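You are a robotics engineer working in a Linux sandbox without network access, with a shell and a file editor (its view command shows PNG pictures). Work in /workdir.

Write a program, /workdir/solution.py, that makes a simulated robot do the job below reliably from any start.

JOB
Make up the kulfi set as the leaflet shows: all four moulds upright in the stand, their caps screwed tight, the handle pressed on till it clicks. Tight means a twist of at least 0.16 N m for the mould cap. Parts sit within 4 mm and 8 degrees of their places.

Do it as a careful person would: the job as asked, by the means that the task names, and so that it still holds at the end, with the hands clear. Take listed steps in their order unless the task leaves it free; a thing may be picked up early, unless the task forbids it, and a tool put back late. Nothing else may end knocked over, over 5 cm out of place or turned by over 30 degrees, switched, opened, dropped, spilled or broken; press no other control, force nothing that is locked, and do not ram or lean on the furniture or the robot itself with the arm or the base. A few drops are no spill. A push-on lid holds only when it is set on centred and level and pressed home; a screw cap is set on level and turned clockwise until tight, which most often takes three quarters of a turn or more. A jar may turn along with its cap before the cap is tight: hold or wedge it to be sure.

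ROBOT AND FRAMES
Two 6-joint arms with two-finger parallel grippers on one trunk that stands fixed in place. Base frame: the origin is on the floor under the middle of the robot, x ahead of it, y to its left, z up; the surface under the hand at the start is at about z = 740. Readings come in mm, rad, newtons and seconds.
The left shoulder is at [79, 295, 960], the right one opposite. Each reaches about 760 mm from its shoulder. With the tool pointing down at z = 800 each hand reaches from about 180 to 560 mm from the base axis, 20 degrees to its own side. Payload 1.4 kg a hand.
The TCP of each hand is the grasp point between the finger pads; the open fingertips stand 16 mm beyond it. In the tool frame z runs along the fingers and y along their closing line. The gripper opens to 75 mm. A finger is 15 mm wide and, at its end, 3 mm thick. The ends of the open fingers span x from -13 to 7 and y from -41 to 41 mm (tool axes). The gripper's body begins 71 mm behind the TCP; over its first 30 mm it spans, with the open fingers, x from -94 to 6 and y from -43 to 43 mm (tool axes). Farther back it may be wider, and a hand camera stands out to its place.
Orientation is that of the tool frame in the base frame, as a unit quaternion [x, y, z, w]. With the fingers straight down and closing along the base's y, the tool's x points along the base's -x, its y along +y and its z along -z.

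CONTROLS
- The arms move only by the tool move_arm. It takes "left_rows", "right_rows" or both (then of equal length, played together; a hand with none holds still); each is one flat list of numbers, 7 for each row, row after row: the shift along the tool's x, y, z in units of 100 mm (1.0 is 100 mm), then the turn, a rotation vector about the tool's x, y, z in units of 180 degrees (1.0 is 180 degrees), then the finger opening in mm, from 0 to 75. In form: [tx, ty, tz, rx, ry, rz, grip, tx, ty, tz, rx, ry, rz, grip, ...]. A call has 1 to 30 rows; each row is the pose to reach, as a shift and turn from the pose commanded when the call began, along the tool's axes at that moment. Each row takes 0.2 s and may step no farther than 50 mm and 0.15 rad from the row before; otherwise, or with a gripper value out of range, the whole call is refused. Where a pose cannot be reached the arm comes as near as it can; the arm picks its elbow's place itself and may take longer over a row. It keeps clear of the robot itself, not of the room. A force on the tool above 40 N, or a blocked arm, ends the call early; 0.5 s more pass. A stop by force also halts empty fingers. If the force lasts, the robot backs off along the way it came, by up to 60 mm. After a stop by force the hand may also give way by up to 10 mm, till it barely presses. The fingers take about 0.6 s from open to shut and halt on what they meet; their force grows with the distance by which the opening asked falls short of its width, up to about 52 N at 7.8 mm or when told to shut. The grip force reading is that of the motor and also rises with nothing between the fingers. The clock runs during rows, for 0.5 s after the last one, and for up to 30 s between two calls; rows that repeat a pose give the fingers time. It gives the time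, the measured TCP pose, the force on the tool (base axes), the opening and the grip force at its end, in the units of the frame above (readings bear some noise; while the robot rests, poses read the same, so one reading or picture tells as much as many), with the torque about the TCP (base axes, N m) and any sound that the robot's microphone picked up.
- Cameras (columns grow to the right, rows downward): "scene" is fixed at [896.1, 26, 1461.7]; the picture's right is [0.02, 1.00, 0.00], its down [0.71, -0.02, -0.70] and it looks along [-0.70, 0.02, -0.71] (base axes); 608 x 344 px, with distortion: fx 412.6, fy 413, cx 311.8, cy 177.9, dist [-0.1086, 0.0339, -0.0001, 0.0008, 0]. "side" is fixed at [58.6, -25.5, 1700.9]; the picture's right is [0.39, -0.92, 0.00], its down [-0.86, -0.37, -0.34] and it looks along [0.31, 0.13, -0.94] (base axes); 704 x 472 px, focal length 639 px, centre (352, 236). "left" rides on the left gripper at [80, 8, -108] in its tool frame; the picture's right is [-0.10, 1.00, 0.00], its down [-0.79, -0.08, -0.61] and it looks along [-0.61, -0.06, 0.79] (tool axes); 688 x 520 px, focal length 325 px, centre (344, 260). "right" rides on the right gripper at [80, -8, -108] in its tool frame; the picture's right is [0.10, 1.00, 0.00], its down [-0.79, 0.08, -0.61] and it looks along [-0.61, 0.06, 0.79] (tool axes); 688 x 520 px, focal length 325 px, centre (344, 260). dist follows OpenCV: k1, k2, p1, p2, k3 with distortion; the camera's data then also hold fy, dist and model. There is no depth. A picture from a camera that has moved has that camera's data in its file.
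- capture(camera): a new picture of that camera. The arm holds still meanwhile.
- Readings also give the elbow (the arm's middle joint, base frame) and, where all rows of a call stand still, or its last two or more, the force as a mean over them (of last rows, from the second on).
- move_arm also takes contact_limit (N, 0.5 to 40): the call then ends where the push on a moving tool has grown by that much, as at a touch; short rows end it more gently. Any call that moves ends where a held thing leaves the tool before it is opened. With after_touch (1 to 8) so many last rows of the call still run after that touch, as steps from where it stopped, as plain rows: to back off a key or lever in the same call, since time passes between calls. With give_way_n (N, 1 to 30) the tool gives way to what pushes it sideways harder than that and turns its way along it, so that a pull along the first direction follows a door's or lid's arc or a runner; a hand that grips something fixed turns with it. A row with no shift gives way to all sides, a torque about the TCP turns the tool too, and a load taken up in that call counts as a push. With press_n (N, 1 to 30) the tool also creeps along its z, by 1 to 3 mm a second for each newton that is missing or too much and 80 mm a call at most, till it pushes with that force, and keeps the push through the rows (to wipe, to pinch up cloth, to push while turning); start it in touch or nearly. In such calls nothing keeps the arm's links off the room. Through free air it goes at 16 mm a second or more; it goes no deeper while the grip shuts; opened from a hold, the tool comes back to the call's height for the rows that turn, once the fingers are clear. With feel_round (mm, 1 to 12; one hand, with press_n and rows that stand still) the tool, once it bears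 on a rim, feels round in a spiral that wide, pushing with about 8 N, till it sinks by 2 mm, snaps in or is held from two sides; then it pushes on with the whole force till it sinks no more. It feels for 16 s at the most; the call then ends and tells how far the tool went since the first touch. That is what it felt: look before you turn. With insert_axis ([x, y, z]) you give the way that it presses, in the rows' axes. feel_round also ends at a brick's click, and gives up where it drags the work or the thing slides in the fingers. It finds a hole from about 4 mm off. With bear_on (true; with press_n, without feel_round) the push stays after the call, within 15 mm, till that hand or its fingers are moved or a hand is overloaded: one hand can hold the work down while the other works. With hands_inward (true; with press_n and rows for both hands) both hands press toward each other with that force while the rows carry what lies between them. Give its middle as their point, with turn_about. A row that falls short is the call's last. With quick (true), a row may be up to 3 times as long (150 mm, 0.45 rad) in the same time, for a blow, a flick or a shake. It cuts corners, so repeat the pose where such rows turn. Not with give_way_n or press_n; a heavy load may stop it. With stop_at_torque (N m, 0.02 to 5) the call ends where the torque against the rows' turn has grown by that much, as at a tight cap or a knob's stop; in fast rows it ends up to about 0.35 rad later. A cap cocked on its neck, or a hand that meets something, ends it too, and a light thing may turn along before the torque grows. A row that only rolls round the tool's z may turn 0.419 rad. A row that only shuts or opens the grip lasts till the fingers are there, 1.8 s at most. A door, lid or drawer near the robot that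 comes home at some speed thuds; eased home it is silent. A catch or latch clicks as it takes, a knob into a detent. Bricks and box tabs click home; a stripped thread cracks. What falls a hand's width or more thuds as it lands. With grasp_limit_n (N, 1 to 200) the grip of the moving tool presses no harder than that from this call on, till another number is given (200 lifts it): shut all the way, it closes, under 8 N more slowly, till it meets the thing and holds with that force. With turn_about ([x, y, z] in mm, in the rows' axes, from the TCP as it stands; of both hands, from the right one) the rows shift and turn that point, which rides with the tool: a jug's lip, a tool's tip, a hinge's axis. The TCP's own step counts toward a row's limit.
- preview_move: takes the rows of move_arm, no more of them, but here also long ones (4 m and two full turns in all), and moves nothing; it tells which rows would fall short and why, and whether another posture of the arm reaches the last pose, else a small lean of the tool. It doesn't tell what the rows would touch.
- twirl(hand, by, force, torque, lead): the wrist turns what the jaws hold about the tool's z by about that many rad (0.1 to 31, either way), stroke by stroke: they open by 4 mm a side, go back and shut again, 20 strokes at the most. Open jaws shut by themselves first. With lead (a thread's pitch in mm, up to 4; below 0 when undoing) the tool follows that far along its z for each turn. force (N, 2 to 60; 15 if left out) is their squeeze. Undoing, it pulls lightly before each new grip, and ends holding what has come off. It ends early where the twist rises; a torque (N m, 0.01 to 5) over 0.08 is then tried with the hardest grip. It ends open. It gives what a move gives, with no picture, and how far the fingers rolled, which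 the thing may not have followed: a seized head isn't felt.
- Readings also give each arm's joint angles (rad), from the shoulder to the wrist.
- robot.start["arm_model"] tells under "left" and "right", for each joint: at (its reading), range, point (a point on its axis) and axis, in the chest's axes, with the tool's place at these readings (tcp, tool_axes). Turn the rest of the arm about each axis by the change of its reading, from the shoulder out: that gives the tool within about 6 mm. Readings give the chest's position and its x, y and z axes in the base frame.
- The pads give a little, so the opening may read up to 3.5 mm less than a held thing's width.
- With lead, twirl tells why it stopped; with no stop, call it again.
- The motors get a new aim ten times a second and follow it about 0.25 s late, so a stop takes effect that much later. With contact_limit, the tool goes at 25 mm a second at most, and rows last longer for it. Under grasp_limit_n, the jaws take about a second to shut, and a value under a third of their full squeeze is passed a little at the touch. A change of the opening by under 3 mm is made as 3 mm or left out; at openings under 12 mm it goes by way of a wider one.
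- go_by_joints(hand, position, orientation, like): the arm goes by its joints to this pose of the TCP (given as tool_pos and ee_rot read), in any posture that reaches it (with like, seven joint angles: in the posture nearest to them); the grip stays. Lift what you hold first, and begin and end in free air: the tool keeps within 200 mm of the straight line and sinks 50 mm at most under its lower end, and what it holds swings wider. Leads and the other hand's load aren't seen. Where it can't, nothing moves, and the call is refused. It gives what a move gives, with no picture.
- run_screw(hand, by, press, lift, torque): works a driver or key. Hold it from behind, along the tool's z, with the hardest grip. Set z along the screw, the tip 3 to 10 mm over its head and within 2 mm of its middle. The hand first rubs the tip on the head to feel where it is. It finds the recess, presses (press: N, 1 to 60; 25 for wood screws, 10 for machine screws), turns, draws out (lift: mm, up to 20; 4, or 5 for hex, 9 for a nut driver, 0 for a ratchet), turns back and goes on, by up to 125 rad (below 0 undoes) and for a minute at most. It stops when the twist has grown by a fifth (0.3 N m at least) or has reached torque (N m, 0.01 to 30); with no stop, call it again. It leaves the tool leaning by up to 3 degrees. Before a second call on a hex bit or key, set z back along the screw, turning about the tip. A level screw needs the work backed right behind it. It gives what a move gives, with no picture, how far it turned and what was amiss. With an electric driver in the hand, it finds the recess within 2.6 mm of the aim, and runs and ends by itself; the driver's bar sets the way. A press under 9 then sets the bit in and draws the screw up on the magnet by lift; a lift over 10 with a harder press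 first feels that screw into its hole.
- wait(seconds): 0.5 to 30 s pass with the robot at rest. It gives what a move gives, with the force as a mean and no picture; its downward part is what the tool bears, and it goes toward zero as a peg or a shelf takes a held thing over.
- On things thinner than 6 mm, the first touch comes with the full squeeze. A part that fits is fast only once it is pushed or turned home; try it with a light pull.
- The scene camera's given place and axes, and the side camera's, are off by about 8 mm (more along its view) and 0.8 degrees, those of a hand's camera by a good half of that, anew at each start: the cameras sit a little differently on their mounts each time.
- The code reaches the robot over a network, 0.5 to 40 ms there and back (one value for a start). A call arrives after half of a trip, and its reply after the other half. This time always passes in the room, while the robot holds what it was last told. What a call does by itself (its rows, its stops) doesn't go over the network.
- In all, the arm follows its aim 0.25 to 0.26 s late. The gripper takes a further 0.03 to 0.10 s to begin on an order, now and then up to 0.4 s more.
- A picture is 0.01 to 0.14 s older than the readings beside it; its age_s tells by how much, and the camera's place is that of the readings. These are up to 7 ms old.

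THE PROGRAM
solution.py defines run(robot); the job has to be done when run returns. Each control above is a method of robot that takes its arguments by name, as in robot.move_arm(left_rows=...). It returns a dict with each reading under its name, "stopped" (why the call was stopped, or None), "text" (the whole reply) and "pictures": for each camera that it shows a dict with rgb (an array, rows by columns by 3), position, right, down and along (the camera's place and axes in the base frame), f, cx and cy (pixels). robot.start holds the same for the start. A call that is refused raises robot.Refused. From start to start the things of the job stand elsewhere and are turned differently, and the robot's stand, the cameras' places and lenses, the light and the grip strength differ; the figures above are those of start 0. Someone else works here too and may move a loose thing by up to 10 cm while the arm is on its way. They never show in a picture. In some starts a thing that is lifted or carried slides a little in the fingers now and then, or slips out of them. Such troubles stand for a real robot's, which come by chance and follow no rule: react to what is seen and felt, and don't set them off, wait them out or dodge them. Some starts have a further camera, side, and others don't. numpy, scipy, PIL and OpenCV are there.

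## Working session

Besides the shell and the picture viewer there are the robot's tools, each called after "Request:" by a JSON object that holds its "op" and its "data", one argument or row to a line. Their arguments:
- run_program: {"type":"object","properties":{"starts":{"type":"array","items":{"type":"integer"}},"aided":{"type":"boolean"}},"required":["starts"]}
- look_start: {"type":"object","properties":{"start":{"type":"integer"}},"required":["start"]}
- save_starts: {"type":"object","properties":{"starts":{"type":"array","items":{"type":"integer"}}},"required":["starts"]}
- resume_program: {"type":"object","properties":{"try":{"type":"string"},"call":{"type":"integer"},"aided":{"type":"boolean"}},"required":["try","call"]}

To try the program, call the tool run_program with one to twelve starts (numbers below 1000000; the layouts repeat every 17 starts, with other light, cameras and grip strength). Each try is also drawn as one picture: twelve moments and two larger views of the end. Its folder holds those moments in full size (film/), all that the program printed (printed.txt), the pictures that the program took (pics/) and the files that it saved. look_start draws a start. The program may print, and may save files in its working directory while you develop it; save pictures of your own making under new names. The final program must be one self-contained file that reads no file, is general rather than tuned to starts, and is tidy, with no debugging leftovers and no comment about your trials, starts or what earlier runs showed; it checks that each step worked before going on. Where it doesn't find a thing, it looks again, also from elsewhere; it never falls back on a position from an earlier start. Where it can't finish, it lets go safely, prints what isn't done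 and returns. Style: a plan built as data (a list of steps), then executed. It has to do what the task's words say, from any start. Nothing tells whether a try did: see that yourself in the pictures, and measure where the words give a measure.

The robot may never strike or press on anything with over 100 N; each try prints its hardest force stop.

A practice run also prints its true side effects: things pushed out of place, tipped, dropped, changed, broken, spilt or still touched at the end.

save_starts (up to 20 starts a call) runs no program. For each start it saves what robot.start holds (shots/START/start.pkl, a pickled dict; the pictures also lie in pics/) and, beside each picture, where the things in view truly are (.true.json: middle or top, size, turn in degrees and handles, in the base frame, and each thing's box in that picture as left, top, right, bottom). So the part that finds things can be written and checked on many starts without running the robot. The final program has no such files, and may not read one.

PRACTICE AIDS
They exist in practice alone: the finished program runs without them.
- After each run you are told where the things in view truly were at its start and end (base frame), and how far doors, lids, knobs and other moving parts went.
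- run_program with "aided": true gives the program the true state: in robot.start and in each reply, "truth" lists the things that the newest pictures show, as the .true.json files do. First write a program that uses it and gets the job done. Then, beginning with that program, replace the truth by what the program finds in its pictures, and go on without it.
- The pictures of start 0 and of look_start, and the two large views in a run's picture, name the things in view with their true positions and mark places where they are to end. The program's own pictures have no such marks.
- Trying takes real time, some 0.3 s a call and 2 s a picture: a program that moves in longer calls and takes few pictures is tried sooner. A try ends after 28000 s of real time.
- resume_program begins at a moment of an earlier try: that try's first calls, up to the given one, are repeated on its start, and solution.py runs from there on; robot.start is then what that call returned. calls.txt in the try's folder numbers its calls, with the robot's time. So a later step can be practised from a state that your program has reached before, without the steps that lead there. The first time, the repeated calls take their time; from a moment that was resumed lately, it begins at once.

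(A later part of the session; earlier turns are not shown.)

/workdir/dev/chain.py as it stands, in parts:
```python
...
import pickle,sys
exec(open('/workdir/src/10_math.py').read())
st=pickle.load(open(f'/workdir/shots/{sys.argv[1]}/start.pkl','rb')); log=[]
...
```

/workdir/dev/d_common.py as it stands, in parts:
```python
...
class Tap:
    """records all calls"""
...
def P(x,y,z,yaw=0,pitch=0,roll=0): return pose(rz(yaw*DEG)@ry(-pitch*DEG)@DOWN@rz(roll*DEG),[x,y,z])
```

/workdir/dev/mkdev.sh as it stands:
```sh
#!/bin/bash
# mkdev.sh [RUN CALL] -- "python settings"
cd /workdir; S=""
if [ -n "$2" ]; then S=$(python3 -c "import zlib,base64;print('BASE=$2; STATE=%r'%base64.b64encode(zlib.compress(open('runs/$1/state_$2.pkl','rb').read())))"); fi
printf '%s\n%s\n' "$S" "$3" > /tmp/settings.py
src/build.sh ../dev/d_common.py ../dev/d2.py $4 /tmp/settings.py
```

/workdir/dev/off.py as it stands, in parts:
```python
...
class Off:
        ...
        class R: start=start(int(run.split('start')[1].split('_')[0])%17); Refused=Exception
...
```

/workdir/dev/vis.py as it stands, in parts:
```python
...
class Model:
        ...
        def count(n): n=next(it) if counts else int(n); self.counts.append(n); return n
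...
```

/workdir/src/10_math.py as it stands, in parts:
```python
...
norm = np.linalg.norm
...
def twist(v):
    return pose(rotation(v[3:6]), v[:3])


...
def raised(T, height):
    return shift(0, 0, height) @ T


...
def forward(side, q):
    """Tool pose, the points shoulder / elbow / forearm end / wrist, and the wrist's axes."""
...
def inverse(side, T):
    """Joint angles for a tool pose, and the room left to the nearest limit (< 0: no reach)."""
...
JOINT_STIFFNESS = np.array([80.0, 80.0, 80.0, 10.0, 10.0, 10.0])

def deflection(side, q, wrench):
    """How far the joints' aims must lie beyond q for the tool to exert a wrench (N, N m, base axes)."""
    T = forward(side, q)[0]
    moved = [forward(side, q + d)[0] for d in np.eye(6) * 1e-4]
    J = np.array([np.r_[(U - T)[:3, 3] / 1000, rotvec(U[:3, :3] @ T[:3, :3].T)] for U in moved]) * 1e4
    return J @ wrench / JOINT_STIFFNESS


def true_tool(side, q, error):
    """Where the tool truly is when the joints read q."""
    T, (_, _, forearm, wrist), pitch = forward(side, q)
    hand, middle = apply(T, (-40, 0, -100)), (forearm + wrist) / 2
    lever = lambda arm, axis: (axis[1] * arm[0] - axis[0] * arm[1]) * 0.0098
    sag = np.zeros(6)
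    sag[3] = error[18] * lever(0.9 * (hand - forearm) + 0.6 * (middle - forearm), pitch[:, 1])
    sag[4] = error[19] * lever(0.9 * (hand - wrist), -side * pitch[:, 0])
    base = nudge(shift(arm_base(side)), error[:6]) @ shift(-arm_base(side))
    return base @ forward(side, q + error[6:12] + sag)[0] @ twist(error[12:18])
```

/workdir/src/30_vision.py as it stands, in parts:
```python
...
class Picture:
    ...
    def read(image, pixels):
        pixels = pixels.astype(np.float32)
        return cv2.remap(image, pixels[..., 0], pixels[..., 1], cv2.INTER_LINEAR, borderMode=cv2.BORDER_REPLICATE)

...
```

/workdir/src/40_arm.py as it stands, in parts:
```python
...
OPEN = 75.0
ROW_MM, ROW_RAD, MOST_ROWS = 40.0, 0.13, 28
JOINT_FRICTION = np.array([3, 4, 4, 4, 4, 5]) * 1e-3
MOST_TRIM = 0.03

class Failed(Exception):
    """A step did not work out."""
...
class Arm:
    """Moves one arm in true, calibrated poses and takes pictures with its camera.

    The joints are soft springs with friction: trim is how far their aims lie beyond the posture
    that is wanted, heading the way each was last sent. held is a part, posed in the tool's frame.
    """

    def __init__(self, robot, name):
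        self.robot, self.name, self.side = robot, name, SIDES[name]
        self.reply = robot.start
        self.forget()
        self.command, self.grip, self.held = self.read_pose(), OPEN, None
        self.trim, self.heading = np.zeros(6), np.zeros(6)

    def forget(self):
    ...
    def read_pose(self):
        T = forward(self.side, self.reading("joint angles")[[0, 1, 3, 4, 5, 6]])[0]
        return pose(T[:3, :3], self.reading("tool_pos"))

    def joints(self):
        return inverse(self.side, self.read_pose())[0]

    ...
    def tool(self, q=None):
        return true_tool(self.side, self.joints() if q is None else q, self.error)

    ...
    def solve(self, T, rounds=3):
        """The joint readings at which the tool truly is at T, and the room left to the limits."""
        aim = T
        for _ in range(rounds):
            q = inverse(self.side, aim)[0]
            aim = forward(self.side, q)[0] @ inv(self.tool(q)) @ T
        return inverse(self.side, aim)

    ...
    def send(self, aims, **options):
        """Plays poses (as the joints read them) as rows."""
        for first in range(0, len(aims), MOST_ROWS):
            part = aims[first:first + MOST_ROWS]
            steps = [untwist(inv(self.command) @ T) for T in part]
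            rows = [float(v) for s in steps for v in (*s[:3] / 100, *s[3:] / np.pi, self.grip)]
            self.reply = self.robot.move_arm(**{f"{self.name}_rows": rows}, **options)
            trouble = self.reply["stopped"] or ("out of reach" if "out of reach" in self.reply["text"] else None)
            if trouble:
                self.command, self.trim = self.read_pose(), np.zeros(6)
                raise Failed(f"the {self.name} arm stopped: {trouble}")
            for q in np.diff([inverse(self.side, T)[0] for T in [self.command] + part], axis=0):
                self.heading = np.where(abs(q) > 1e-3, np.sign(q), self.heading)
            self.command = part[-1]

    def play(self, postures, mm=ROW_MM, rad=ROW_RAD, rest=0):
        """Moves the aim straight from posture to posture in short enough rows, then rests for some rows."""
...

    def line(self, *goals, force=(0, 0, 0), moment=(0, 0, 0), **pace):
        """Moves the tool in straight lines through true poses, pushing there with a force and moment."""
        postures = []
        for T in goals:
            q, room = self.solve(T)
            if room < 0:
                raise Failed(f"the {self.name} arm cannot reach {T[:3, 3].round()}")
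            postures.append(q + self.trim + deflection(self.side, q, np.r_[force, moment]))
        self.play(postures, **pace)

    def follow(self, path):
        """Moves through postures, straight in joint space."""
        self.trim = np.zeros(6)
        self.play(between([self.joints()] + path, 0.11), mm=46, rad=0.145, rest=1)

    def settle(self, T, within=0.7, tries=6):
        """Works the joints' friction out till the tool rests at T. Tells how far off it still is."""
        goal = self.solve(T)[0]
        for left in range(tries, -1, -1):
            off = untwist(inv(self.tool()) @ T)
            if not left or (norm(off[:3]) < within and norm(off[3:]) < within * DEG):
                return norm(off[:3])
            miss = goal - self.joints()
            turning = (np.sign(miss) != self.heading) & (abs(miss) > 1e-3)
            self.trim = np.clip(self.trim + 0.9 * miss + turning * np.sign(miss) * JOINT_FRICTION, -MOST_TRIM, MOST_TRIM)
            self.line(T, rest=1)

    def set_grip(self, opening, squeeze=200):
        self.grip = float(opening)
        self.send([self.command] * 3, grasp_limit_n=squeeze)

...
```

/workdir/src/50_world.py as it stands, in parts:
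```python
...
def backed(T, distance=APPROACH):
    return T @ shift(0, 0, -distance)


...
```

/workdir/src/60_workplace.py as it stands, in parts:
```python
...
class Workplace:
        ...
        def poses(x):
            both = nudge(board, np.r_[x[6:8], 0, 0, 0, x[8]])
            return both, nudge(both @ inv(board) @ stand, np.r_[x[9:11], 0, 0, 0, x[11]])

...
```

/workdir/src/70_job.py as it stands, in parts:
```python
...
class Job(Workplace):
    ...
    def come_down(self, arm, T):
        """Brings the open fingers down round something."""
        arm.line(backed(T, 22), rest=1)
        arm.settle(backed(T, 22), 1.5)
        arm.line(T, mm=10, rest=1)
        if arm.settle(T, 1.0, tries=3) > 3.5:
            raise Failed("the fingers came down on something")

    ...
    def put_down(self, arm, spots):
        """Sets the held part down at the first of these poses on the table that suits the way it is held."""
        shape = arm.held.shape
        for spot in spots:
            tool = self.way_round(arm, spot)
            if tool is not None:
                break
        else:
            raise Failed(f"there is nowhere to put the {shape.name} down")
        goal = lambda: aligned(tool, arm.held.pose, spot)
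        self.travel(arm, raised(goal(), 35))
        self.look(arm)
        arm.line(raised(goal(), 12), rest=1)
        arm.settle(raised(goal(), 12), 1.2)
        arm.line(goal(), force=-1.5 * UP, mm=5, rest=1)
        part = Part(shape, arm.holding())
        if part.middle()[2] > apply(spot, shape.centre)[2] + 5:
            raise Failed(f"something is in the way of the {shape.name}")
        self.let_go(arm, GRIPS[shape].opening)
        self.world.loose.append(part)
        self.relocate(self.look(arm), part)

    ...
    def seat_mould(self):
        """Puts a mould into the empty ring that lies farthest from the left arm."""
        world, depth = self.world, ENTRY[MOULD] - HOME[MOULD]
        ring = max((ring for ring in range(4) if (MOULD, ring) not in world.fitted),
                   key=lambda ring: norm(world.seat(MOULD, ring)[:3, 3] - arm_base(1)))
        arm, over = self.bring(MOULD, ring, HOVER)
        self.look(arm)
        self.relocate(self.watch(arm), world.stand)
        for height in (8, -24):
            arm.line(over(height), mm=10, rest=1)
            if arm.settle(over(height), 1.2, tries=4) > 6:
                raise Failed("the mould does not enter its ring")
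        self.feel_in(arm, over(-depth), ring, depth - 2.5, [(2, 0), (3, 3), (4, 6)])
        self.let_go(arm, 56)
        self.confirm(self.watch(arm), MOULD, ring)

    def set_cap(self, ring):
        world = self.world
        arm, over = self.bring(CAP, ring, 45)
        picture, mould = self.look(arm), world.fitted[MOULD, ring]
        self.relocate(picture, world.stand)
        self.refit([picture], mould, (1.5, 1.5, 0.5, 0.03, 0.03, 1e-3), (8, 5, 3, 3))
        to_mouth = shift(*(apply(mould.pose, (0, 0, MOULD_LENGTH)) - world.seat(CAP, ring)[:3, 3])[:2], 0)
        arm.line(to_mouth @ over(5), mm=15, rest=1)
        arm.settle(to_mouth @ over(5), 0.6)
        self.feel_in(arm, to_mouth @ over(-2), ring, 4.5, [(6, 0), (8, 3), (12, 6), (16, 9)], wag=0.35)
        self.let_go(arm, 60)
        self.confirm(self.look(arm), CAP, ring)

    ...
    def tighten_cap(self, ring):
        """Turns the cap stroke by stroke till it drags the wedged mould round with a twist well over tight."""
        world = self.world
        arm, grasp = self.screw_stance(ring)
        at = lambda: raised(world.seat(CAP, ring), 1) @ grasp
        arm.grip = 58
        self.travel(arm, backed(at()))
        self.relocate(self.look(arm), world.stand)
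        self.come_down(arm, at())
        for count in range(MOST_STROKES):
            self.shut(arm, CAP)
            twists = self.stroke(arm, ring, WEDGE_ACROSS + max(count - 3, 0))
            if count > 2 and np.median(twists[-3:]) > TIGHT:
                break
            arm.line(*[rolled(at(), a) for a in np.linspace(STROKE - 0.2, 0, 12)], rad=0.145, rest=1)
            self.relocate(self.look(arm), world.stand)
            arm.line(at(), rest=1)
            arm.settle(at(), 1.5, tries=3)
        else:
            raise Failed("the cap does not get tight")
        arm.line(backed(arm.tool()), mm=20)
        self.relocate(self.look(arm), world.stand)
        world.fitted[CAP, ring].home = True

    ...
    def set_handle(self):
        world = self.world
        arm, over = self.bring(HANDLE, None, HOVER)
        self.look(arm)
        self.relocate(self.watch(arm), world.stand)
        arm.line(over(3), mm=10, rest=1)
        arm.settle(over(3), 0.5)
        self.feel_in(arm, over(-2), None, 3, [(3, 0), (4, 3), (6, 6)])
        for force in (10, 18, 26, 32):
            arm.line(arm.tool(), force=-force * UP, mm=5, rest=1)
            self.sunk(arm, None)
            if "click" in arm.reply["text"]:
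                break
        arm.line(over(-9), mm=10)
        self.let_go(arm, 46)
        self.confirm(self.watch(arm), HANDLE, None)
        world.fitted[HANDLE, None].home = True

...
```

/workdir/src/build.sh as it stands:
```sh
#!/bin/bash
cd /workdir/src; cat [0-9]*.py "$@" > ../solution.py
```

View /tmp/m1.png

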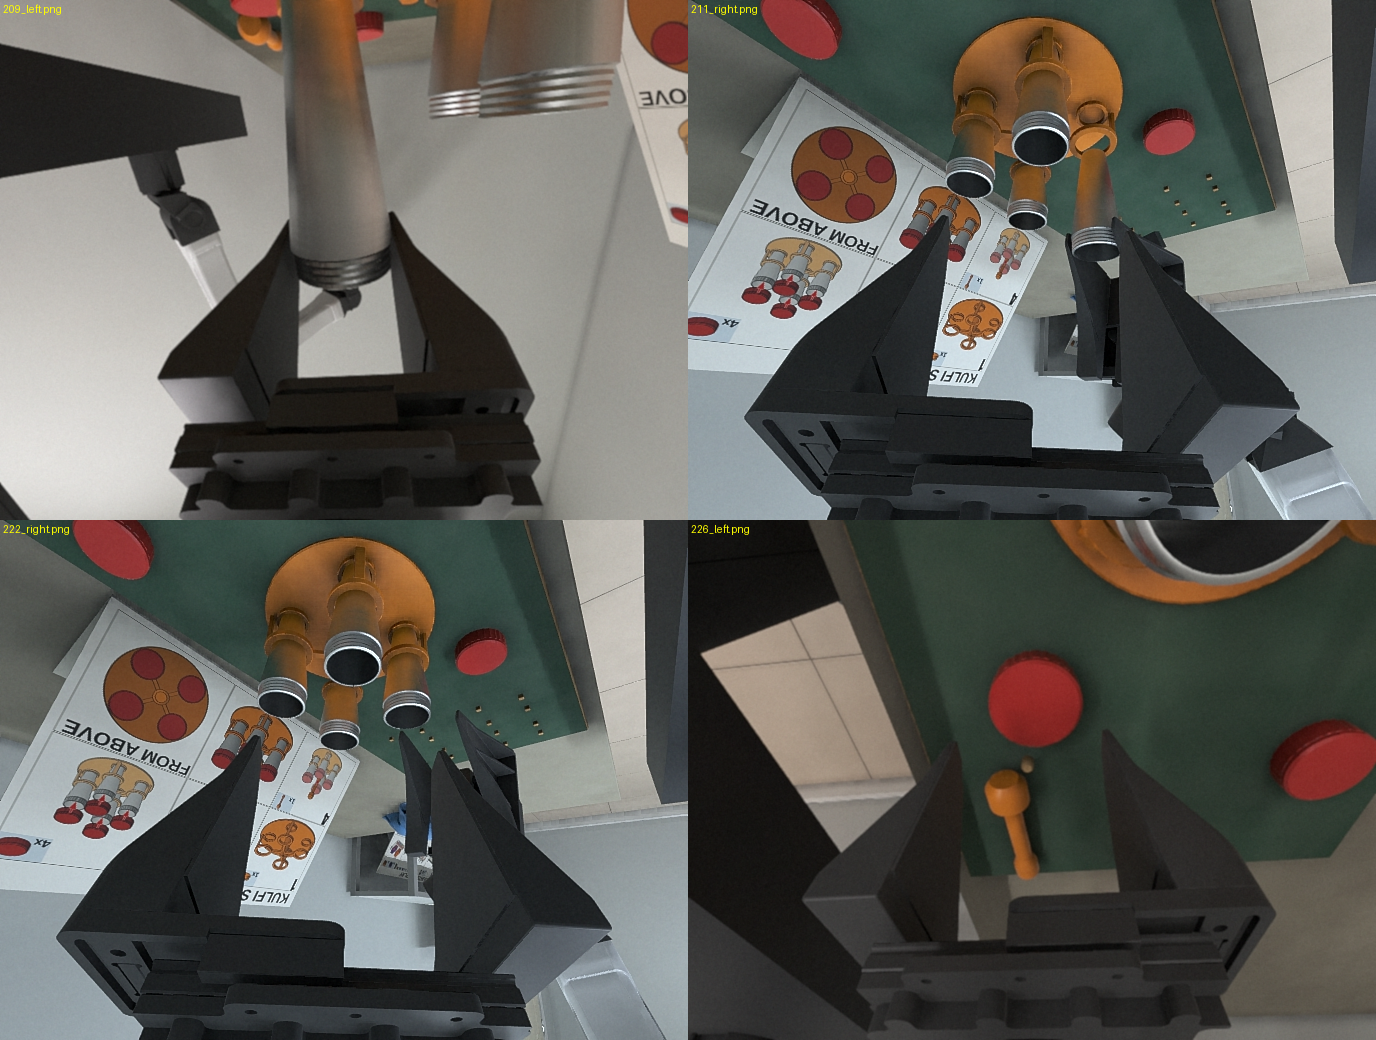

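```bash
cd /workdir && cat > /tmp/t.py <<'E'
exec(open('/workdir/dev/off.py').read())
import zlib
J=Off('019_start0',75,75)
arms={a.name:a for a in J.job.arms}; cmd={n:a.command for n,a in arms.items()}; last={}
D=[]
for i,(name,k,r) in enumerate(J.L,76):
    if name!='move_arm': continue
    h='left' if 'left_rows' in k else 'right'; a=arms[h]; R=np.array(k[h+'_rows']).reshape(-1,7)
    qs=[inverse(a.side,cmd[h]@twist(np.r_[row[:3]*100,row[3:6]*np.pi]))[0] for row in R]
    q0=inverse(a.side,cmd[h])[0]; cmd[h]=cmd[h]@twist(np.r_[R[-1,:3]*100,R[-1,3:6]*np.pi]); a.reply=r; q=a.joints()
    if h in last:
        dc=(qs[-1]-q0)*1e3; da=(q-last[h])*1e3; lag=(qs[-1]-q)*1e3
        D.append((i,h,len(R),dc,da,lag))
    last[h]=q
np.set_printoptions(precision=1,formatter={'float':lambda v:'%6.1f'%v})
for i,h,n,dc,da,lag in D:
    if h=='left' and (140<i<160 or i>177): print(i,'%2d'%n,'dcmd',dc if abs(dc).max()<999 else 'big'.ljust(43),'dact-dcmd',da-dc,'lag',lag)
pickle.dump(D,open('/tmp/D.pkl','wb'))
E
python3 /tmp/t.py
```

```text
141  2 dcmd [   5.9   18.5   70.1  -88.4   -0.7    1.5] dact-dcmd [  -3.2    2.1   -5.5    9.2    0.8    0.2] lag [  -0.1   12.2   -1.8   -2.6   -4.0   -4.2]
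142  2 dcmd [  -0.1   11.0   -5.6   -2.3   -3.6   -8.8] dact-dcmd [   1.1    4.6    1.8    3.4    0.3    2.8] lag [  -1.2    7.6   -3.6   -6.0   -4.3   -7.0]
143  4 dcmd [   3.8   26.9   54.4  -81.5   -1.3    3.6] dact-dcmd [  -2.6   -1.6   -6.7   -1.4   -0.4   -3.3] lag [   1.3    9.2    3.2   -4.6   -3.9   -3.7]
144  2 dcmd [   1.3   -5.6    7.9   -2.1   -0.2    4.6] dact-dcmd [  -1.1    8.0    1.5   -0.8    0.2   -4.4] lag [   2.5    1.2    1.6   -3.8   -4.1    0.7]
145  2 dcmd [   1.2   -3.8   -0.6    0.5   -0.2    4.5] dact-dcmd [   0.4    3.8   -0.1    0.1    0.3   -4.9] lag [   2.1   -2.6    1.7   -4.0   -4.4    5.6]
146  2 dcmd [  -0.2   -3.8   -0.0   -0.1   -0.3    4.8] dact-dcmd [   0.1    0.4    4.9   -7.4    0.4    4.1] lag [   2.0   -2.9   -3.2    3.4   -4.8    1.6]
147  3 dcmd [   0.0    0.0    0.0    0.0    0.0    0.0] dact-dcmd [   1.2    0.1   -2.5    2.3   -3.1    0.2] lag [   0.7   -3.1   -0.7    1.0   -1.7    1.4]
148  4 dcmd [  -7.4  -51.7 -131.1  181.6    0.4   -4.5] dact-dcmd [   4.4   -0.6    6.6   -6.8    0.6    2.5] lag [  -3.6   -2.5   -7.3    7.9   -2.3   -1.1]
150 24 dcmd big                                         dact-dcmd [  -4.8   -0.7  -10.3    9.7   -5.9    3.6] lag [   1.2   -1.7    2.9   -1.8    3.5   -4.7]
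154  2 dcmd [  -7.4   33.4   62.8 -154.5  -18.5   25.6] dact-dcmd [   5.3   -1.8   -9.1   17.7    9.6  -12.5] lag [  -4.2    0.0   12.0  -19.5   -6.0    7.8]
155  2 dcmd [  -3.7    0.0   10.8  -17.5   -5.4    7.0] dact-dcmd [  -2.3    1.6    5.1   -7.7   -0.8    6.4] lag [  -1.9   -1.5    6.9  -11.7   -5.2    1.4]
156  5 dcmd [   2.4  134.8   33.4 -168.9    2.1    1.3] dact-dcmd [   0.4   -7.2    1.6   -2.6   -0.3    1.6] lag [  -2.3    5.7    5.3   -9.1   -4.9   -0.2]
157  2 dcmd [   4.3    5.1   -8.9   11.6    0.5  -11.5] dact-dcmd [  -0.1    2.3    1.7    0.7   -2.1    0.7] lag [  -2.2    3.4    3.6   -9.8   -2.8   -0.9]
158  2 dcmd [  -5.5   -5.6    5.6   -7.5    6.0    8.2] dact-dcmd [  -0.3    5.3    0.1   -6.0   -5.7   -1.1] lag [  -1.9   -1.9    3.5   -3.8    3.0    0.2]
159  8 dcmd [   1.2   86.7   16.6  -50.1    7.8    0.5] dact-dcmd [   0.6  -23.2   -2.8  -22.7   -2.1    2.3] lag [  -2.5   21.3    6.3   18.9    5.1   -2.2]
179  2 dcmd [   5.5    7.8  -14.7   58.3   19.9  -46.7] dact-dcmd [   0.5   -3.2    4.3   14.3   -3.0   -6.0] lag [   4.8    6.7   -9.6   -3.5    1.3    1.9]
180  2 dcmd [   4.3    6.0   -8.7   -7.1    1.2    6.7] dact-dcmd [   1.5   -3.2   -4.3    9.5    5.7   -2.9] lag [   3.3    9.9   -5.3  -13.0   -4.3    4.7]
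181  2 dcmd [  -3.9    3.5    7.0   -5.3   -9.0   -6.7] dact-dcmd [   0.9    5.5   -6.3   -6.1   -0.9    6.2] lag [   2.4    4.3    0.9   -6.9   -3.4   -1.5]
182  5 dcmd [   2.1  147.1   30.7 -180.5    1.7    2.9] dact-dcmd [   2.0   -1.3    0.5   -5.0    1.2    3.6] lag [   0.5    5.6    0.4   -1.9   -4.6   -5.1]
183  2 dcmd [   0.0   -7.5    1.9   13.4    6.8   -4.5] dact-dcmd [   0.0    6.9   -1.7    7.9   -3.7  -10.4] lag [   0.4   -1.3    2.1   -9.8   -0.9    5.3]
184  2 dcmd [  -0.0   -2.9    1.7  -13.7    0.0   13.9] dact-dcmd [  -1.4    2.8    1.5   -2.7   -0.5   -4.6] lag [   1.9   -4.1    0.6   -7.1   -0.5    9.8]
185  6 dcmd [   1.1   91.3   12.6  -69.6   16.5    1.8] dact-dcmd [  -0.1  -19.2   -0.9  -24.2  -10.6   16.2] lag [   2.0   15.1    1.5   17.0   10.1   -6.4]
186  2 dcmd [  -2.0  -15.0   -1.5  -17.5  -10.1    6.8] dact-dcmd [   2.3   13.0    0.5   18.2    8.3   -8.4] lag [  -0.3    2.1    1.0   -1.1    1.8    2.0]
187  3 dcmd [   0.0    0.0    0.0    0.0    0.0    0.0] dact-dcmd [   0.0    0.0    0.0    0.0    0.0    0.0] lag [  -0.3    2.1    1.0   -1.1    1.8    2.0]
188  3 dcmd [-158.9 -126.8  -19.7  417.5 -116.1 -290.8] dact-dcmd [   2.0    3.8   -1.4   20.7    4.4   -7.3] lag [  -2.3   -1.7    2.4  -21.8   -2.6    9.3]
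191 22 dcmd big                                         dact-dcmd [   0.3  -10.8   15.9  -29.1   -8.1    8.4] lag [  -2.6    9.1  -13.5    7.3    5.5    1.0]
193  2 dcmd [  -1.6   18.2   50.5  -68.4   -0.1   -2.0] dact-dcmd [  -0.2    0.9  -17.1   11.8    0.1    2.2] lag [  -2.4    8.1    3.6   -4.6    5.4   -1.3]
194  2 dcmd [  -2.2    7.3    3.3   -4.1    4.8   -1.1] dact-dcmd [   0.6    0.1    8.4   -5.1   -1.8   -0.4] lag [  -3.1    8.0   -4.8    0.5    7.2   -0.8]
195  2 dcmd [  -0.8    0.6  -11.3    8.1    2.1    0.3] dact-dcmd [   1.4    5.4   -4.2    0.5    1.8   -1.7] lag [  -4.4    2.7   -0.6   -0.0    5.4    0.9]
196  4 dcmd [   1.0   30.8   30.4  -61.3    0.0    1.0] dact-dcmd [  -2.7   -5.7   -6.1    5.8    0.0    1.3] lag [  -1.7    8.3    5.5   -5.8    5.4   -0.4]
197  2 dcmd [   4.1    0.3   12.2   -8.8   -5.4    0.4] dact-dcmd [  -1.3    0.1    7.9   -6.6    3.3   -1.6] lag [  -0.4    8.3   -2.4    0.8    2.1    1.1]
198  2 dcmd [  -4.4   -0.0   -9.9    9.1    0.5    6.4] dact-dcmd [   1.4    1.7    8.7   -5.6    1.6   -3.5] lag [  -1.8    6.6  -11.1    6.4    0.5    4.6]
199  2 dcmd [   4.3   -5.5   -4.8    2.0   -1.4   -6.2] dact-dcmd [  -2.3    3.5  -18.7   12.7    1.4    6.2] lag [   0.5    3.1    7.6   -6.2   -0.8   -1.6]
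```

```bash
cd /workdir && cat > dev/d3.py <<'E'
def run(robot):
    robot=Tap(robot); a=Arm(robot,'left'); b=Arm(robot,'right'); rng=np.random.default_rng(0)
    np.set_printoptions(formatter={'float':lambda v:'%6.1f'%v})
    b.follow([inverse(-1,P(245,-470,1000,-40))[0]])
    F=lambda q: forward(1,q)[0]
    def lag(q): return (q-a.joints())*1e3
    def err(q): return a.read_pose()[:3,3]-F(q)[:3,3]
    for T in (P(290,-100,880,-60),P(380,0,900,-40,63)):
        q=inverse(1,T)[0]; a.follow([q]); print('posture',q*57.3)
        print(' steps up/down 1.5 mm')
        for z in list(np.arange(1,9)*-1.5)+list(-12+np.arange(1,9)*1.5):
            g=inverse(1,raised(T,z))[0]; a.send([F(g)]); print('  %5.1f'%z,lag(g),err(g))
        print(' wait')
        for _ in range(2): a.send([F(q)]*5); print('       ',lag(q),err(q))
        for name,amps in (('none',[]),('ring2',[1,1,-.8,-.8,.6,.6,-.4,-.4,.2,.2]),('ring1',[1,-.9,.8,-.7,.6,-.5,.4,-.3,.2,-.1])):
            print(' ',name)
            for k in range(5):
                d=rng.normal(size=6)*.03; a.send([F(q+d)])
                a.send([F(q)]+[F(q+x*.014*np.array([.5,1,-1,1,.7,.7])) for x in amps]+[F(q)]*2); print('       ',lag(q),err(q))
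E
dev/mkdev.sh "" "" "" ../dev/d3.py
```

```text
(no output)
```

Request:
{"op": "run_program", "data": {
  "starts": [0],
  "aided": true
}}

```text
start 0: the program ran to its end; ended at 137 s after 99 calls; force stops 0; side effects: none; picture: runs/020_start0/film.png
truly, at the start (base frame, mm): kulfi mould middle [298.0, 245.0, 768.0], turned -90.0 degrees; kulfi mould middle [298.0, 320.0, 768.0], turned -90.0 degrees; kulfi mould middle [433.0, 245.0, 768.0], turned -90.0 degrees; kulfi mould middle [433.0, 320.0, 768.0], turned -90.0 degrees; mould cap middle [282.0, 121.0, 760.0], turned 65.0 degrees; mould cap middle [363.0, -234.0, 760.0], turned -110.0 degrees; mould cap middle [456.0, -157.0, 760.0], turned 74.0 degrees; mould cap middle [289.0, -102.0, 760.0], turned 138.0 degrees; stand handle middle [266.0, -197.0, 763.0], turned -87.0 degrees; green kit board middle [365.0, 55.0, 750.0], turned -90.0 degrees; kulfi stand middle [415.0, 55.0, 779.0], turned -90.0 degrees; kulfi set leaflet middle [640.0, 60.0, 873.0], turned -94.0 degrees
truly, at the end (base frame, mm): kulfi mould middle [298.0, 245.0, 768.0], turned -90.0 degrees; kulfi mould middle [298.0, 320.0, 768.0], turned -90.0 degrees; kulfi mould middle [433.0, 245.0, 768.0], turned -90.0 degrees; kulfi mould middle [433.0, 320.0, 768.0], turned -90.0 degrees; mould cap middle [282.0, 121.0, 760.0], turned 65.0 degrees; mould cap middle [363.0, -234.0, 760.0], turned -110.0 degrees; mould cap middle [456.0, -157.0, 760.0], turned 74.0 degrees; mould cap middle [289.0, -102.0, 760.0], turned 138.0 degrees; stand handle middle [266.0, -197.0, 763.0], turned -87.0 degrees; kulfi stand middle [415.0, 55.0, 779.0], turned -90.0 degrees; green kit board middle [365.0, 55.0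, 750.0], turned -90.0 degrees; kulfi set leaflet middle [640.0, 60.0, 873.0], turned -94.0 degrees
1.5 [  -4.5   -2.5    5.9   -7.2   -2.3    4.2] [  -0.5   -1.5   -0.2]
   -3.0 [  -4.7    2.0    1.1   -2.8   -2.5    4.1] [  -1.0   -1.1    0.7]
   -4.5 [  -4.3    6.9    3.3   -8.0   -2.1    4.3] [  -0.7   -1.2    2.6]
   -6.0 [  -3.8    7.3    2.9   -5.9   -1.6    2.5] [  -0.5   -1.3    3.0]
   -7.5 [  -3.3    5.2    4.4   -5.4   -3.0    1.8] [   0.1   -1.3    2.8]
   -9.0 [  -5.5    7.9    2.8   -7.4   -5.2    1.7] [  -0.8   -1.3    2.9]
  -10.5 [  -5.1    6.8    3.0   -6.6   -4.8    1.9] [  -0.6   -1.3    2.7]
  -12.0 [  -3.1    7.9    5.6   -9.2   -1.0    2.8] [  -0.0   -1.5    3.6]
  -10.5 [  -4.4    2.0    2.8   -0.6   -4.2    2.2] [  -0.1   -1.5    1.8]
   -9.0 [  -3.7   -2.8    2.1    1.0   -3.6    2.5] [  -0.2   -1.1   -0.2]
   -7.5 [  -4.8   -4.0   -0.4    2.7   -4.6    2.0] [  -0.9   -0.9   -1.3]
   -6.0 [  -4.4   -3.6   -2.6    5.5   -4.2    2.2] [  -1.0   -0.6   -1.4]
   -4.5 [  -5.3   -4.1   -4.3    2.7   -5.0    1.8] [  -1.9   -0.1   -2.8]
   -3.0 [  -5.5   -4.0   -5.6    4.8   -5.2    1.7] [  -2.0   -0.1   -2.8]
   -1.5 [  -5.0   -5.0   -7.7    6.9   -4.8    1.9] [  -2.2    0.3   -3.6]
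    0.0 [  -4.6   -2.9   -5.9    1.0   -4.4    2.1] [  -2.2    0.5   -3.2]
 wait
        [  -4.8   -3.1   -4.6   -2.1   -4.6    2.0] [  -2.3    0.5   -3.4]
        [  -4.8   -3.1   -4.6   -2.1   -4.6    2.0] [  -2.3    0.5   -3.4]
  none
        [  -0.0   -0.8    4.4   -4.4   -2.8   -7.1] [   0.6   -0.4    0.5]
        [  -0.3    6.9    3.8    7.6    3.8   -1.3] [   1.4   -2.5    5.8]
        [   0.1    9.4   -7.5    2.4    7.4   -5.0] [  -2.0    0.0    1.5]
        [   0.8   -3.0    5.6   -0.4   -1.0   -2.7] [   1.4   -0.8    0.8]
        [  -2.4    9.6   -1.3  -14.0   -2.2   -4.8] [  -2.0    0.7    0.8]
  ring2
        [  -1.5    1.8    1.9   -5.4    0.7    0.2] [  -0.6   -0.5    0.4]
        [  -2.9    2.0    3.3   -5.1   -2.6    3.5] [  -0.2   -0.8    1.1]
        [   0.1    0.6   -1.7   -4.6    0.4    2.0] [  -0.8    0.9   -1.3]
        [   0.7   -0.3    0.1   -1.5    2.9    2.3] [  -0.2    0.1   -0.4]
        [  -0.3    0.7    2.1   -3.5    1.7   -1.3] [  -0.2   -0.5    0.4]
  ring1
        [  -1.3    1.9    2.1   -6.8   -2.1    0.3] [  -0.3    0.0    0.3]
        [  -0.2    0.8   -1.8    0.2    0.1   -2.2] [  -0.5    0.2   -0.3]
        [   0.0    1.1   -2.6    4.8   -1.7   -2.0] [   0.1    0.2    0.4]
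        [  -1.0    1.6   -1.3   -4.0   -1.8   -1.6] [  -0.8    0.5   -0.6]
        [   0.1    2.5   -2.3   -0.9    2.1    0.9] [  -0.7    0.3    0.0]
```

```bash
cd /workdir && cat runs/020_start0/printed.txt | head -24
```

```text
posture [  60.1   63.6   30.3   86.1   90.0    0.1]
 steps up/down 1.5 mm
   -1.5 [  -0.4    9.8   -6.2   38.0   -0.2   -3.5] [   4.1   -7.7    1.6]
   -3.0 [  -0.5    7.4   -1.0   30.2   -0.2   -1.7] [   3.6   -6.8    1.9]
   -4.5 [  -0.5    2.0   -1.7   17.3    1.8   -3.7] [   1.4   -3.8   -0.2]
   -6.0 [   0.1   -1.8    5.6    8.8    1.8   -3.1] [   1.2   -2.9    0.0]
   -7.5 [  -1.1    4.1  -16.2   10.7    1.8   -4.3] [  -1.1   -0.1   -2.0]
   -9.0 [  -1.4    2.3   -8.0    3.3    1.8   -0.6] [  -1.2    0.1   -0.8]
  -10.5 [  -0.3    0.5   -9.9    4.0    1.8   -1.5] [  -1.0    0.7   -2.0]
  -12.0 [  -1.9   -7.5   10.3   -8.2    1.8   -1.1] [  -1.3   -0.2   -0.8]
  -10.5 [  -0.4   -4.9   -2.6   -1.9    1.8   -1.6] [  -1.2    1.0   -2.6]
   -9.0 [  -0.6    1.1  -18.2    9.7    1.8   -1.8] [  -1.3    0.9   -3.7]
   -7.5 [  -0.7    3.6  -21.1   12.1    1.8   -1.9] [  -1.2    0.7   -3.3]
   -6.0 [   0.3    5.6   -5.4   10.4    1.8    0.1] [   0.8   -1.7    0.9]
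   -4.5 [  -0.2    6.9   -7.6   16.3   -0.2   -0.4] [   1.4   -2.6    0.8]
   -3.0 [  -0.0   10.3  -15.1   27.4   -0.2   -0.2] [   2.2   -3.8    0.3]
   -1.5 [   0.5   10.7  -15.0   35.9   -0.2    0.3] [   3.5   -5.5    0.2]
    0.0 [   0.5   10.7  -11.7   41.6   -0.2    0.3] [   4.5   -7.3    0.7]
 wait
        [   0.5   10.7  -11.7   41.6   -0.2    0.3] [   4.5   -7.3    0.7]
        [   0.5   10.7  -11.7   41.6   -0.2    0.3] [   4.5   -7.3    0.7]
  none
        [  -0.3   -5.2   13.4   36.4    3.8   -3.5] [   4.7  -10.0   -0.9]
        [  -1.9  -13.0    5.8   32.8    4.8    1.9] [   2.6   -7.7   -5.9]
```

```bash
cd /workdir && sed -n 25,42p runs/020_start0/printed.txt
python3 - <<'E'
def sub(f,a,b,n=1):
    s=open(f).read(); assert s.count(a)>=1,(f,a); open(f,'w').write(s.replace(a,b,n))
A='src/40_arm.py'
sub(A,'''JOINT_FRICTION = np.array([3, 4, 4, 4, 4, 5]) * 1e-3
''','''# A small, dying tremor that leaves each joint in the middle of its friction.
TREMOR = np.outer([(1 - i / 10) * (-1) ** i for i in range(10)], [7, 14, -14, 14, 10, 10]) * 1e-3
''')
sub(A,'''    The joints are soft springs with friction: trim is how far their aims lie beyond the posture
    that is wanted, heading the way each was last sent. held is a part, posed in the tool's frame.''',
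'''    The joints are soft springs with friction: trim is how far their aims lie beyond the posture
    that is wanted. held is a part, posed in the tool's frame.''')
sub(A,'''        self.command, self.grip, self.held = self.read_pose(), OPEN, None
        self.trim, self.heading = np.zeros(6), np.zeros(6)
''','''        self.command, self.trim, self.grip, self.held = self.read_pose(), np.zeros(6), OPEN, None
''')
sub(A,'''            for q in np.diff([inverse(self.side, T)[0] for T in [self.command] + part], axis=0):
                self.heading = np.where(abs(q) > 1e-3, np.sign(q), self.heading)
''','')
s=open(A).read(); a=s.index('    def line(self'); b=s.index('    def follow(')
s=s[:a]+'''    def aim_for(self, T, force=(0, 0, 0)):
        """The joints' aims that bring the tool to a true pose and make it push there with a force."""
        q, room = self.solve(T)
        if room < 0:
            raise Failed(f"the {self.name} arm cannot reach {T[:3, 3].round()}")
        return q + self.trim + deflection(self.side, q, force)

    def line(self, *goals, force=(0, 0, 0), **pace):
        """Moves the tool in straight lines through true poses."""
        self.play([self.aim_for(T, force) for T in goals], **pace)

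'''+s[b:]
a=s.index('    def settle(self'); b=s.index('    def set_grip(')
s=s[:a]+'''    def settle(self, T, within=0.8, tries=3):
        """Moves gently to T and works the joints' friction out. Tells how far off the tool still rests."""
        for _ in range(tries):
            aim = self.aim_for(T)
            self.play([aim, *(aim + TREMOR), aim], mm=12, rest=1)
            off = norm((self.tool() - T)[:3, 3])
            if off < within:
                break
            self.trim = np.clip(self.trim + 0.7 * (self.solve(T)[0] - self.joints()), -MOST_TRIM, MOST_TRIM)
        return off

'''+s[b:]
open(A,'w').write(s)
M='src/10_math.py'
s=open(M).read(); a=s.index('def deflection('); b=s.index('def true_tool(')
s=s[:a]+'''def deflection(side, q, force):
    """How far the joints' aims must lie beyond q for the tool to push with a force (N, base axes)."""
    levers = np.array([forward(side, q + d)[0] - forward(side, q)[0] for d in np.eye(6) * 1e-4])[:, :3, 3] * 10
    return levers @ force / JOINT_STIFFNESS


'''+s[b:]
open(M,'w').write(s)
J='src/70_job.py'
sub(J,'''        arm.line(backed(T, 22), rest=1)
        arm.settle(backed(T, 22), 1.5)
        arm.line(T, mm=10, rest=1)
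        if arm.settle(T, 1.0, tries=3) > 3.5:''','''        arm.settle(backed(T, 22), 2.0)
        if arm.settle(T, 1.2) > 3.5:''')
sub(J,'''        arm.line(raised(goal(), 12), rest=1)
        arm.settle(raised(goal(), 12), 1.2)''','''        arm.settle(raised(goal(), 12), 1.2)''')
sub(J,'''            arm.line(over(height), mm=10, rest=1)
            if arm.settle(over(height), 1.2, tries=4) > 6:''','''            if arm.settle(over(height), 1.5) > 6:''')
sub(J,'''        arm.line(to_mouth @ over(5), mm=15, rest=1)
        arm.settle(to_mouth @ over(5), 0.6)''','''        arm.settle(to_mouth @ over(6))''')
sub(J,'''            arm.line(at(), rest=1)
            arm.settle(at(), 1.5, tries=3)''','''            arm.settle(at(), 1.5)''')
sub(J,'''        arm.line(over(3), mm=10, rest=1)
        arm.settle(over(3), 0.5)''','''        arm.settle(over(6), 0.6, tries=4)''')
E
dev/mkdev.sh 019_start0 189 "STOP_ON_FAIL=True"; tail -2 runs/019_start0/calls.txt
```

```text
        [   0.7    6.6   -8.0   46.9    4.7    2.5] [   4.8   -9.1   -0.5]
        [  -1.8   -7.6    2.9   50.3    4.8    0.0] [   4.6  -11.3   -4.7]
        [  -2.9    1.8   -1.0   47.8    8.8   -1.1] [   3.2  -11.4   -1.2]
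  ring2
        [  -2.1    1.9   -8.3   44.0    1.8    1.7] [   3.5   -8.5   -2.6]
        [  -0.4   -0.9    9.4   45.1   -0.2    3.4] [   6.3  -11.0   -0.1]
        [  -1.0   -8.7   25.4   39.9   -3.3   -2.2] [   6.9  -12.1    0.0]
        [  -0.4   -2.6    7.9   45.3   -3.2   -0.6] [   6.4  -10.5   -1.2]
        [   0.4   -1.1   -0.3   45.0   -0.2   -0.8] [   5.5   -9.2   -2.3]
  ring1
        [   0.5    1.5    6.5   47.6    1.7    0.3] [   6.4  -11.2    0.3]
        [  -0.3   -5.4   18.8   48.2   -0.2    3.6] [   7.5  -12.9   -0.2]
        [  -0.6   -1.5   -3.7   48.7   -0.2   -0.8] [   5.2   -9.6   -3.3]
        [  -0.4    8.9  -28.8   45.5    1.8   -0.6] [   2.5   -5.4   -3.9]
        [  -1.4   -5.7   11.5   37.8   -0.2    0.4] [   4.9   -9.8   -1.6]
posture [  44.5    8.9  138.1  -29.9   94.0    2.0]
 steps up/down 1.5 mm
   -1.5 [  -4.5   -2.5    5.9   -7.2   -2.3    4.2] [  -0.5   -1.5   -0.2]
198 351.3 s move_arm
199 352.2 s move_arm
```

Request:
{"op": "resume_program", "data": {
  "try": "019_start0",
  "call": 189,
  "aided": true
}}

```text
start 0: the program ran to its end; ended at 396 s after 20 calls; force stops 0; side effects: kulfi cap3 is still touched; picture: runs/021_start0/film.png
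truly, at the start (base frame, mm): kulfi mould middle [298.0, 245.0, 768.0], turned -90.0 degrees; kulfi mould middle [298.0, 320.0, 768.0], turned -90.0 degrees; kulfi mould middle [433.0, 245.0, 768.0], turned -90.0 degrees; kulfi mould middle [433.0, 320.0, 768.0], turned -90.0 degrees; mould cap middle [282.0, 121.0, 760.0], turned 65.0 degrees; mould cap middle [363.0, -234.0, 760.0], turned -110.0 degrees; mould cap middle [456.0, -157.0, 760.0], turned 74.0 degrees; mould cap middle [289.0, -102.0, 760.0], turned 138.0 degrees; stand handle middle [266.0, -197.0, 763.0], turned -87.0 degrees; green kit board middle [365.0, 55.0, 750.0], turned -90.0 degrees; kulfi stand middle [415.0, 55.0, 779.0], turned -90.0 degrees; kulfi set leaflet middle [640.0, 60.0, 873.0], turned -94.0 degrees
truly, at the end (base frame, mm): kulfi mould middle [407.0, 53.0, 805.0], turned -110.0 degrees; kulfi mould middle [407.0, -22.0, 804.0], turned -151.0 degrees; kulfi mould middle [331.0, -21.0, 804.0], turned -165.0 degrees; kulfi mould middle [331.0, 56.0, 804.0], turned -178.0 degrees; mould cap middle [282.0, 121.0, 760.0], turned 65.0 degrees; mould cap middle [363.0, -234.0, 760.0], turned -110.0 degrees; mould cap middle [456.0, -157.0, 760.0], turned 74.0 degrees; mould cap middle [407.0, 53.0, 861.0], turned -119.0 degrees; stand handle middle [267.0, -197.0, 764.0], turned -19.0 degrees; kulfi stand middle [369.0, 17.0, 779.0], turned -91.0 degrees; green kit board middle [365.0, 55.0, 750.0], turned -90.0 degrees; kulfi set leaflet middle [640.0, 60.0, 873.0], turned -94.0 degrees
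#189 == set cap 1 on  (real 0, busy 0, t 0)
     #192 seen cap [ 289.5 -101.1  760.7] tilt 0.0 dir 89 | true [289.0, -102.0, 760.0] tilt 0 off [0.5 0.9 0.7]
     #193 settle 1.6 [ 289.5 -101.   793.2] trim [0. 0. 0. 0. 0. 0.]
     #195 settle 0.9 [ 289.5 -101.1  771.2] trim [-0.7  2.9  1.1 -1.9 -1.8  0.1]
     #196 shut cap left 46.6 [ 289.2 -101.6  771.4] z [  0.1  -0.3 -90. ]
     #198 held cap [289.4 -98.  805. ] tilt 1.4 dir -108 | true [288.0, -100.0, 804.0] tilt 0 off [1.4 2.  1. ] in tool [ 1.5  0.1 10.5] [ -0.8  -0.7 -57.3]
     #201 held cap [406.7  54.5 905.2] tilt 1.4 dir 148 | true [406.0, 53.0, 906.0] tilt 1 off [ 0.7  1.5 -0.8] in tool [ 1.4  0.  11. ] [  0.3   0.1 -57.3]
     #201 seen stand [370.2  17.9 779.7] tilt 0.1 dir 34 | true [369.0, 16.0, 779.0] tilt 0 off [1.2 1.9 0.7]
     #204 settle 0.8 [411.1  55.9 877.2] trim [-1.   0.2 -0.  -3.6 -0.  -0.6]
     #205 sunk 1.1 F [-3.4  0.6  5.8] tilt 0.1
     #206 sunk 1.6 F [ 1.6 -1.6  8.4] tilt 0.4
     #207 sunk 2.5 F [-3.   0.4 11.3] tilt 0.3
     #209 sunk 3.2 F [ 0.2 -0.4 14.8] tilt 0.5
#209 FAILED at ['set_cap', 'feel_in']
<run_path>.Failed: the cap does not go in
end real 112 calls 20
```

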